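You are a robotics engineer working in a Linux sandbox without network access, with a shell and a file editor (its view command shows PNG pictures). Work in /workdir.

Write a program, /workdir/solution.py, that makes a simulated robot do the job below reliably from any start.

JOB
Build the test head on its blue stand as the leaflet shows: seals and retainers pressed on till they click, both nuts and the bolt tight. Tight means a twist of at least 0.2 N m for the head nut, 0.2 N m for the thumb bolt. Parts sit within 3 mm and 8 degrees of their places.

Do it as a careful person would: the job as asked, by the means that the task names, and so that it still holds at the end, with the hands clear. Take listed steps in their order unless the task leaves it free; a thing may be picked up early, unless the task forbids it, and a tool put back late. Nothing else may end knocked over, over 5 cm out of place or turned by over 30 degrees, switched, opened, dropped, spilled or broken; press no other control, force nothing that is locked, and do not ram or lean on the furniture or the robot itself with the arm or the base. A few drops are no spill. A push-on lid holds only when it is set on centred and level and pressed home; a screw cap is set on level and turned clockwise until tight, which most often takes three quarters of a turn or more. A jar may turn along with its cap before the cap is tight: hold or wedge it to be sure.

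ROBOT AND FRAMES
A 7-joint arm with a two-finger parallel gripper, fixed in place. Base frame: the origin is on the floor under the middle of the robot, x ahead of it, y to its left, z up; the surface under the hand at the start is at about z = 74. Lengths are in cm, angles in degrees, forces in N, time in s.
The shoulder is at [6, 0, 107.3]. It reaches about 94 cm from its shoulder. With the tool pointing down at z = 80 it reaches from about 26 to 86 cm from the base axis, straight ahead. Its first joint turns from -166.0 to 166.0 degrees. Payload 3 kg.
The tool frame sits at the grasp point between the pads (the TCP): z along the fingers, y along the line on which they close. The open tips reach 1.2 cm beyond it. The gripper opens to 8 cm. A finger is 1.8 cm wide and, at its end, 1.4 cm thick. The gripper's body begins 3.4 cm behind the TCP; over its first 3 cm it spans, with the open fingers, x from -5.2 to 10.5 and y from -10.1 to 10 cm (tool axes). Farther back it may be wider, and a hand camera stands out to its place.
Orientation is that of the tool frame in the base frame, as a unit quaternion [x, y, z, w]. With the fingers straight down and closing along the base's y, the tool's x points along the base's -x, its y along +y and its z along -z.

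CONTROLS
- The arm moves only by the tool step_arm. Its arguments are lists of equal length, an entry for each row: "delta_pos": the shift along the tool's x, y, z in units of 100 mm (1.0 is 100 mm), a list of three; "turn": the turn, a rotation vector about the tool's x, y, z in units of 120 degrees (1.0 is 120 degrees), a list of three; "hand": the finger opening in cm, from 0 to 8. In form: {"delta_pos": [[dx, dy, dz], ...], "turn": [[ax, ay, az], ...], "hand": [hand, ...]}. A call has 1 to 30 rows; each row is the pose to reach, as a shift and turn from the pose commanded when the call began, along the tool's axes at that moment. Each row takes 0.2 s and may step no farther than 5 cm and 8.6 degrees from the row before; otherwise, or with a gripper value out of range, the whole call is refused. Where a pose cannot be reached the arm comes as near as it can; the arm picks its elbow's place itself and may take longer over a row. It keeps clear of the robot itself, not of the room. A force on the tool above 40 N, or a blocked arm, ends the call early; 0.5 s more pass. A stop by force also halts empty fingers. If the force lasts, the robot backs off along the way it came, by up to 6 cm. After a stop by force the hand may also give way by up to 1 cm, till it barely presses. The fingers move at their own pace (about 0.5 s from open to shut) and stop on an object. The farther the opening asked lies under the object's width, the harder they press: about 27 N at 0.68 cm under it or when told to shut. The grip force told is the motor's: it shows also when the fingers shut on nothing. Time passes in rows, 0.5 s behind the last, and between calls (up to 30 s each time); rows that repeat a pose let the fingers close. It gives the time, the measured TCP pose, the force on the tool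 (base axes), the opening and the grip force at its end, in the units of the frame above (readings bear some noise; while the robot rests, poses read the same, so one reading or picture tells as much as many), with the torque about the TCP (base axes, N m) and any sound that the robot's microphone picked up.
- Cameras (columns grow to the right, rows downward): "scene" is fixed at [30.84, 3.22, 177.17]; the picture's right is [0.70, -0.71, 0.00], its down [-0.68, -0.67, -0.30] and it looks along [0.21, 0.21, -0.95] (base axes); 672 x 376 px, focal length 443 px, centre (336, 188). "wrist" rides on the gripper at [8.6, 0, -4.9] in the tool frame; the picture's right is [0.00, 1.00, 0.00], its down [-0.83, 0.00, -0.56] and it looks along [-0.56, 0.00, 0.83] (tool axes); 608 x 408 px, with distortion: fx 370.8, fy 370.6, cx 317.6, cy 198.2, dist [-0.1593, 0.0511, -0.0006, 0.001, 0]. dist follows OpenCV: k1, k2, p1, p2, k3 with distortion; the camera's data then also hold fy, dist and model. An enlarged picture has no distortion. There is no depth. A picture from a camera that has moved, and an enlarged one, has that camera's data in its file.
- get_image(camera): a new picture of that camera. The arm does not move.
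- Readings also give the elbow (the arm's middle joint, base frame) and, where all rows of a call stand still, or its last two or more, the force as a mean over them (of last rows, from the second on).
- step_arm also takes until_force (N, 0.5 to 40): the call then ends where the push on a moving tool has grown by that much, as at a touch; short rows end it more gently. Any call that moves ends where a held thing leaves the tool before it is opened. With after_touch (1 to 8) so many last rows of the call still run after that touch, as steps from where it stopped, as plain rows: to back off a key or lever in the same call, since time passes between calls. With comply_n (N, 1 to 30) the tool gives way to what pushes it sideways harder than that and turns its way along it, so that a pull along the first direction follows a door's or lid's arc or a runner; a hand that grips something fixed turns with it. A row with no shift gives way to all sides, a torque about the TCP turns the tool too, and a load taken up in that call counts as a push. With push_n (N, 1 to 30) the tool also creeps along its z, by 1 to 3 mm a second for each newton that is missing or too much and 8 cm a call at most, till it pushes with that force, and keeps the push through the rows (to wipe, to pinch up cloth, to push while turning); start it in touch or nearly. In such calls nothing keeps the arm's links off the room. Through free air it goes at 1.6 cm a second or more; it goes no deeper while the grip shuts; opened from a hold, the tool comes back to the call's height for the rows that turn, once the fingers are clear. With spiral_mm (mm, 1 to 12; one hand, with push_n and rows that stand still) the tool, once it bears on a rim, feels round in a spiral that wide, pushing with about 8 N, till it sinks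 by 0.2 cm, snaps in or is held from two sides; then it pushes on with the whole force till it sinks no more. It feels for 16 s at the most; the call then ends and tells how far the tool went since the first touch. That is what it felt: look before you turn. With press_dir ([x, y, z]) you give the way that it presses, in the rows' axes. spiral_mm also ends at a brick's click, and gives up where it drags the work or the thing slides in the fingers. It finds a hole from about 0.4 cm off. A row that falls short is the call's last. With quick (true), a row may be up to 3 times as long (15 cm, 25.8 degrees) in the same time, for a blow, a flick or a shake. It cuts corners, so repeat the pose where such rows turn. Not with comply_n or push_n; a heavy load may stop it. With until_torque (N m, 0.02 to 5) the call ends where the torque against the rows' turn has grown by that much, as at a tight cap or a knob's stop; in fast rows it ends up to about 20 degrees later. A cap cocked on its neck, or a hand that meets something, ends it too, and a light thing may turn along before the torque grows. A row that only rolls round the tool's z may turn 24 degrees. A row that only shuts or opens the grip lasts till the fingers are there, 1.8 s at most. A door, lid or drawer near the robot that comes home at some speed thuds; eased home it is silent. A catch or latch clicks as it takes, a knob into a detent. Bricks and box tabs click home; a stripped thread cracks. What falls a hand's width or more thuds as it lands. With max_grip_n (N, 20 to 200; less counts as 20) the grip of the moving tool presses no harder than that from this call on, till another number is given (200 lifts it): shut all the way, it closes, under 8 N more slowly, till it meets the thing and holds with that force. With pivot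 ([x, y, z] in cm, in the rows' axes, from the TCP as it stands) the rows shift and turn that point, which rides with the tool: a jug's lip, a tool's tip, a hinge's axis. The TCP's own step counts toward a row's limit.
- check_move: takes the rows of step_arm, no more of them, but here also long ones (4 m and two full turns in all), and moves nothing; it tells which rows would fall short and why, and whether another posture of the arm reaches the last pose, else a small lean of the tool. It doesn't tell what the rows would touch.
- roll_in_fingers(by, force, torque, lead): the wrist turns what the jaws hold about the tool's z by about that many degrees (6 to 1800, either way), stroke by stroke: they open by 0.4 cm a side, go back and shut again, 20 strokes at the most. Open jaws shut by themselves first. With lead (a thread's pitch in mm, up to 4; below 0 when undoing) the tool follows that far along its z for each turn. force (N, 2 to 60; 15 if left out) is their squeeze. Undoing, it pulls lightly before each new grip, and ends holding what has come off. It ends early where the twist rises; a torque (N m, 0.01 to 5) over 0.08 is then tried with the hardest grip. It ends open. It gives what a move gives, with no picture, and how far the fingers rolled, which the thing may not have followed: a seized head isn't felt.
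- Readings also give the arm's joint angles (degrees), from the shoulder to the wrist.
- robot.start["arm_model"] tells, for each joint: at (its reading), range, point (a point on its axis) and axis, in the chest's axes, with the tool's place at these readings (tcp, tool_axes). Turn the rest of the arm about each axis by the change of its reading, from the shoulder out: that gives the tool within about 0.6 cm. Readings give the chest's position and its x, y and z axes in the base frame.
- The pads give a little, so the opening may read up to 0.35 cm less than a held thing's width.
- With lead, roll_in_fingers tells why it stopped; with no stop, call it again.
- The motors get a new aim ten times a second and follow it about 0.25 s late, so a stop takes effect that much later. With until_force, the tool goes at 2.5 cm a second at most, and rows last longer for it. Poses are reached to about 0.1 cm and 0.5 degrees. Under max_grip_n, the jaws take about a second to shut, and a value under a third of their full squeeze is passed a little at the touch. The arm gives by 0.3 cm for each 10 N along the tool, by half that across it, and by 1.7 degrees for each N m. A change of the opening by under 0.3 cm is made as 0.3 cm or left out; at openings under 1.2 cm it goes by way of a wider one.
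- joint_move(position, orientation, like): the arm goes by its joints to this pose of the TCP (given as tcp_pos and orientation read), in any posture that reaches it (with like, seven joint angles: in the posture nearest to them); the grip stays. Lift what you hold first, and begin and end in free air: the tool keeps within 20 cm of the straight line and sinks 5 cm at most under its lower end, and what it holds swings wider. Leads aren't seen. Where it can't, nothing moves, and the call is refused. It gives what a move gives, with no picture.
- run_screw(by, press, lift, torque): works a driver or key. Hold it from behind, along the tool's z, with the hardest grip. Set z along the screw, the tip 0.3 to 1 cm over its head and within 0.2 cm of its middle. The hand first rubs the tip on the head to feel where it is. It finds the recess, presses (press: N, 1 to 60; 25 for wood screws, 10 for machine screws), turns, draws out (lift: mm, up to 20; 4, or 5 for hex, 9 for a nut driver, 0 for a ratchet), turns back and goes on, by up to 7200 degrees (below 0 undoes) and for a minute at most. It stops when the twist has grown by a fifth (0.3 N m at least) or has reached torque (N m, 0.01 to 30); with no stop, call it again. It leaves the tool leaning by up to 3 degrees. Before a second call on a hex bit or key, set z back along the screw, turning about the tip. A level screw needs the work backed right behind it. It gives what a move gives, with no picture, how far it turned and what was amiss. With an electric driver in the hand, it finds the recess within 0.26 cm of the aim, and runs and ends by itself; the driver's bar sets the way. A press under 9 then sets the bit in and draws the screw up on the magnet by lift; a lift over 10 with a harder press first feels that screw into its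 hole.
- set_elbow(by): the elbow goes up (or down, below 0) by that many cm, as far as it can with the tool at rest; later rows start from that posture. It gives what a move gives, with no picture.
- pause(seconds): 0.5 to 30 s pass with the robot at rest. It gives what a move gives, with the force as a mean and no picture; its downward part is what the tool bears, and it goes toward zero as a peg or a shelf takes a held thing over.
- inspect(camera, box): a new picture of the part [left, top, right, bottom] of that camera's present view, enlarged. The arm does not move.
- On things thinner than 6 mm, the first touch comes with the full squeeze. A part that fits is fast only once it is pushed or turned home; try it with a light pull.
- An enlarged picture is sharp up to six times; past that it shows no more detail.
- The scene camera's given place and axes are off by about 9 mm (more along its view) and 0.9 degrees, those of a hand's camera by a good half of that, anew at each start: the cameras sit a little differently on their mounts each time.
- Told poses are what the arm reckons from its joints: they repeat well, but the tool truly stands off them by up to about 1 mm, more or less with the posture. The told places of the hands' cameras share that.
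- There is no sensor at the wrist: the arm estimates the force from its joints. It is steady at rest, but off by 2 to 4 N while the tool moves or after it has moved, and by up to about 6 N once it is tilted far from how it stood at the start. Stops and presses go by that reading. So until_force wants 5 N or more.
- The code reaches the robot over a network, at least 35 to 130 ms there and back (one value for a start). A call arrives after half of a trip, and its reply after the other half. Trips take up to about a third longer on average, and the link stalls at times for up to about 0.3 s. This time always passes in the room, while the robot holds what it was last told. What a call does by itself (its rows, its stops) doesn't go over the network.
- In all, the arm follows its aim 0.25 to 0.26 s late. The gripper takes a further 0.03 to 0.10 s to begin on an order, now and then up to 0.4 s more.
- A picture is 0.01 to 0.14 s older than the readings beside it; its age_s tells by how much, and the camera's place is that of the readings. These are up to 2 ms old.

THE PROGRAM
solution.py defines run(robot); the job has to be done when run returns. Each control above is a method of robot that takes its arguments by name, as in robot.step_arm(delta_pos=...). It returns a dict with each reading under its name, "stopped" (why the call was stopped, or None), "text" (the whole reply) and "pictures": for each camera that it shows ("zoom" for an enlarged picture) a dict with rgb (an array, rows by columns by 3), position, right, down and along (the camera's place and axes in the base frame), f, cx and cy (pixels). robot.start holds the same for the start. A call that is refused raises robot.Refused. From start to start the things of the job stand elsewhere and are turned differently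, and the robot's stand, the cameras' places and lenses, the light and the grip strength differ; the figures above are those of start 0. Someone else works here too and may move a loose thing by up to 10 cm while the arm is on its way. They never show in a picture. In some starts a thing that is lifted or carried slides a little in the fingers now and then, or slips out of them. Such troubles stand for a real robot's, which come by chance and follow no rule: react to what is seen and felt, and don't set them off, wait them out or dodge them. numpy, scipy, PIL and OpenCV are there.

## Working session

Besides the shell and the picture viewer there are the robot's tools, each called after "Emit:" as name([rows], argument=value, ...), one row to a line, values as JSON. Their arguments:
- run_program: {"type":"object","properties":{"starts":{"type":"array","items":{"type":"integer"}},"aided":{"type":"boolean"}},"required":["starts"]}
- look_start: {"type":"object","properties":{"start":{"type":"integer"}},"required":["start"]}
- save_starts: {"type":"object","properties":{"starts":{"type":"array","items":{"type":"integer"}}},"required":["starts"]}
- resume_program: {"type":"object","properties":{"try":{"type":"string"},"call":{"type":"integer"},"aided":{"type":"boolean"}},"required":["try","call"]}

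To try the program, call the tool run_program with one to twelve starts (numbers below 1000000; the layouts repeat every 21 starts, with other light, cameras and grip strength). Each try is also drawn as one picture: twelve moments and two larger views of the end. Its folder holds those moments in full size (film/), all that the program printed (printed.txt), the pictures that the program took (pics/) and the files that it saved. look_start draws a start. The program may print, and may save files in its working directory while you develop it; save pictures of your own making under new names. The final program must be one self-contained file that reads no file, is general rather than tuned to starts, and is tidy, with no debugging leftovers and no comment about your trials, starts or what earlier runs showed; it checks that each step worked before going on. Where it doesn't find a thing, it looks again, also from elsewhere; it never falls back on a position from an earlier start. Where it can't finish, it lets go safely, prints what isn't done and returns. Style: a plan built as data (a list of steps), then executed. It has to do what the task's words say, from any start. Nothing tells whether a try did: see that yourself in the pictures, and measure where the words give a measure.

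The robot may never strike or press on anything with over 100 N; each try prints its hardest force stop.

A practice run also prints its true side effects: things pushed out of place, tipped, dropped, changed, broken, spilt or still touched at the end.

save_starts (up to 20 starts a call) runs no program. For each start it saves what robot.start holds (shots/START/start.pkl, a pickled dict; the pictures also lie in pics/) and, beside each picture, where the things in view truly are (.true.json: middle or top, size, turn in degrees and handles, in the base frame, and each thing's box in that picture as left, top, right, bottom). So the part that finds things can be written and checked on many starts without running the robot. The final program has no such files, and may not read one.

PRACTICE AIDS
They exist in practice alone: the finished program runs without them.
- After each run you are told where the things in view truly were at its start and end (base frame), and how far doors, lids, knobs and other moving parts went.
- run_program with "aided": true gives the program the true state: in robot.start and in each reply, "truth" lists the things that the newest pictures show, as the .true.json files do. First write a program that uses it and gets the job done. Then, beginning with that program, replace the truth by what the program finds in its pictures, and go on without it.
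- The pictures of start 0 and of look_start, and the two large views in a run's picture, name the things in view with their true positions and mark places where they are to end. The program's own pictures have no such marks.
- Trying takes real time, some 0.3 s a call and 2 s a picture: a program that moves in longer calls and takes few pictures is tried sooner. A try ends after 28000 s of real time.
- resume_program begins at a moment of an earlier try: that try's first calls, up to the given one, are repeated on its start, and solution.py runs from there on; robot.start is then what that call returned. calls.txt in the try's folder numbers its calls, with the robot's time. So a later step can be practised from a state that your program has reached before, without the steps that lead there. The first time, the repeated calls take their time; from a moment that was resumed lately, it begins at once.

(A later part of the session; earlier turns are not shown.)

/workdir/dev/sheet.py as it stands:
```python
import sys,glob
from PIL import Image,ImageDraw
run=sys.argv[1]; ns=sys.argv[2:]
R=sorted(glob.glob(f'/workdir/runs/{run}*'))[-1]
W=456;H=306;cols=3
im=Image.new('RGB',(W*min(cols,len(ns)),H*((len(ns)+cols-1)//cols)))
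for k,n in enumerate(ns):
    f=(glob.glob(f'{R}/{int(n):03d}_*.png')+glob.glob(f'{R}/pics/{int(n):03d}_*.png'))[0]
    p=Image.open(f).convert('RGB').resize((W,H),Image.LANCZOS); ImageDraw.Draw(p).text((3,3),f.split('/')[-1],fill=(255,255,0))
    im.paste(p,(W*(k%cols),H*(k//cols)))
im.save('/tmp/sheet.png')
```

View /tmp/seals2.png

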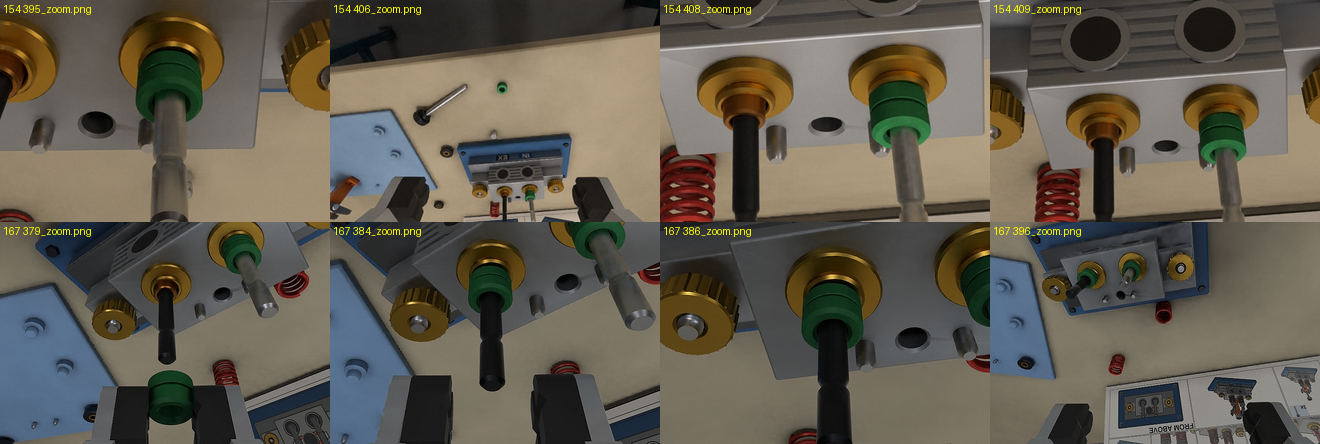

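```bash
cd /workdir && python3 dev/sheet.py 052_start154 $(ls runs/052_start154/pics/*_zoom.png | sed 's/.*\///; s/_.*//' | sort -n | awk '$1>=418' | head -9) && echo ok
```

```text
ok
```

View /tmp/sheet.png

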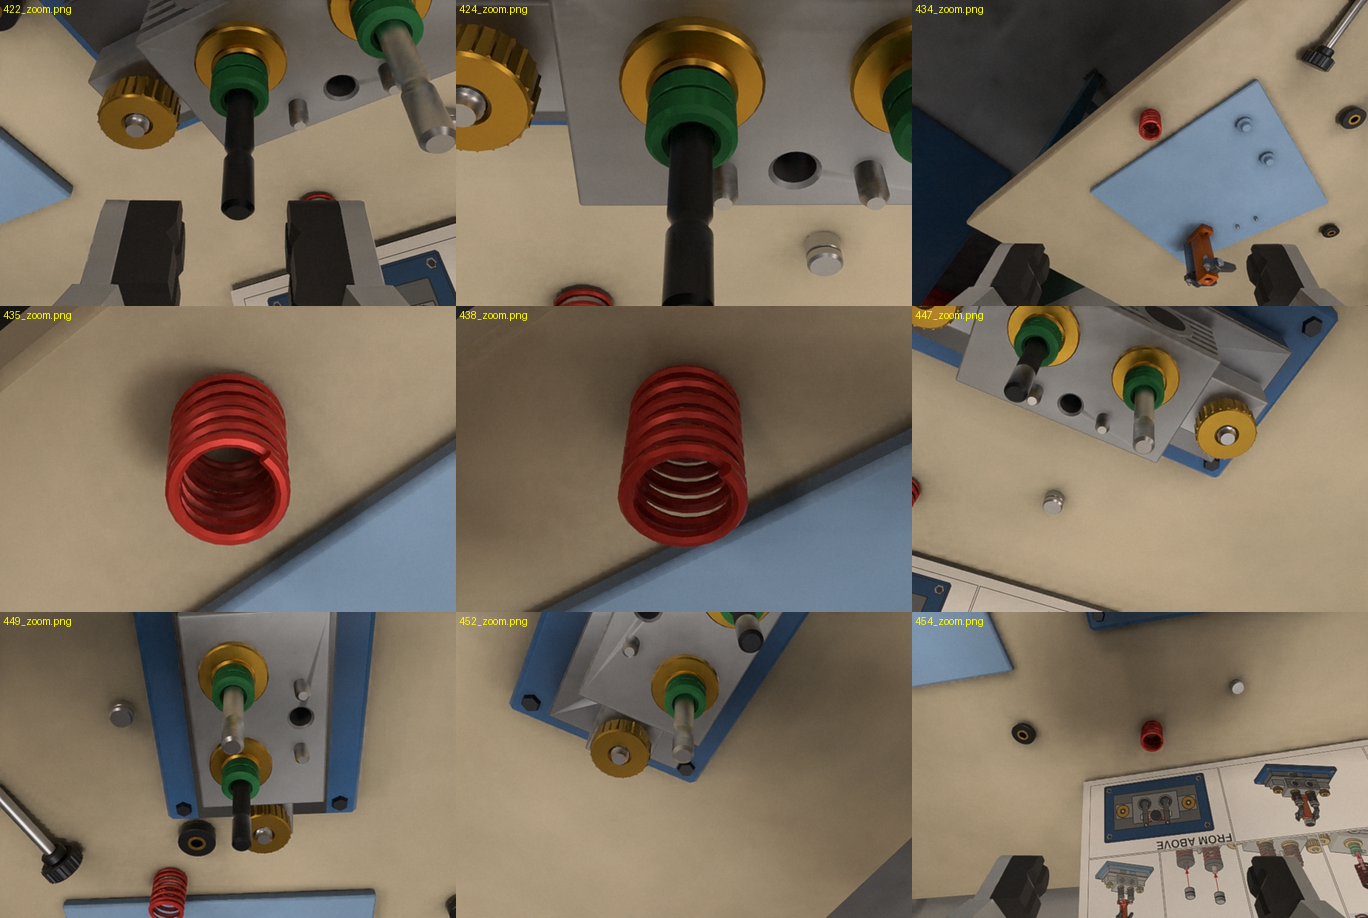

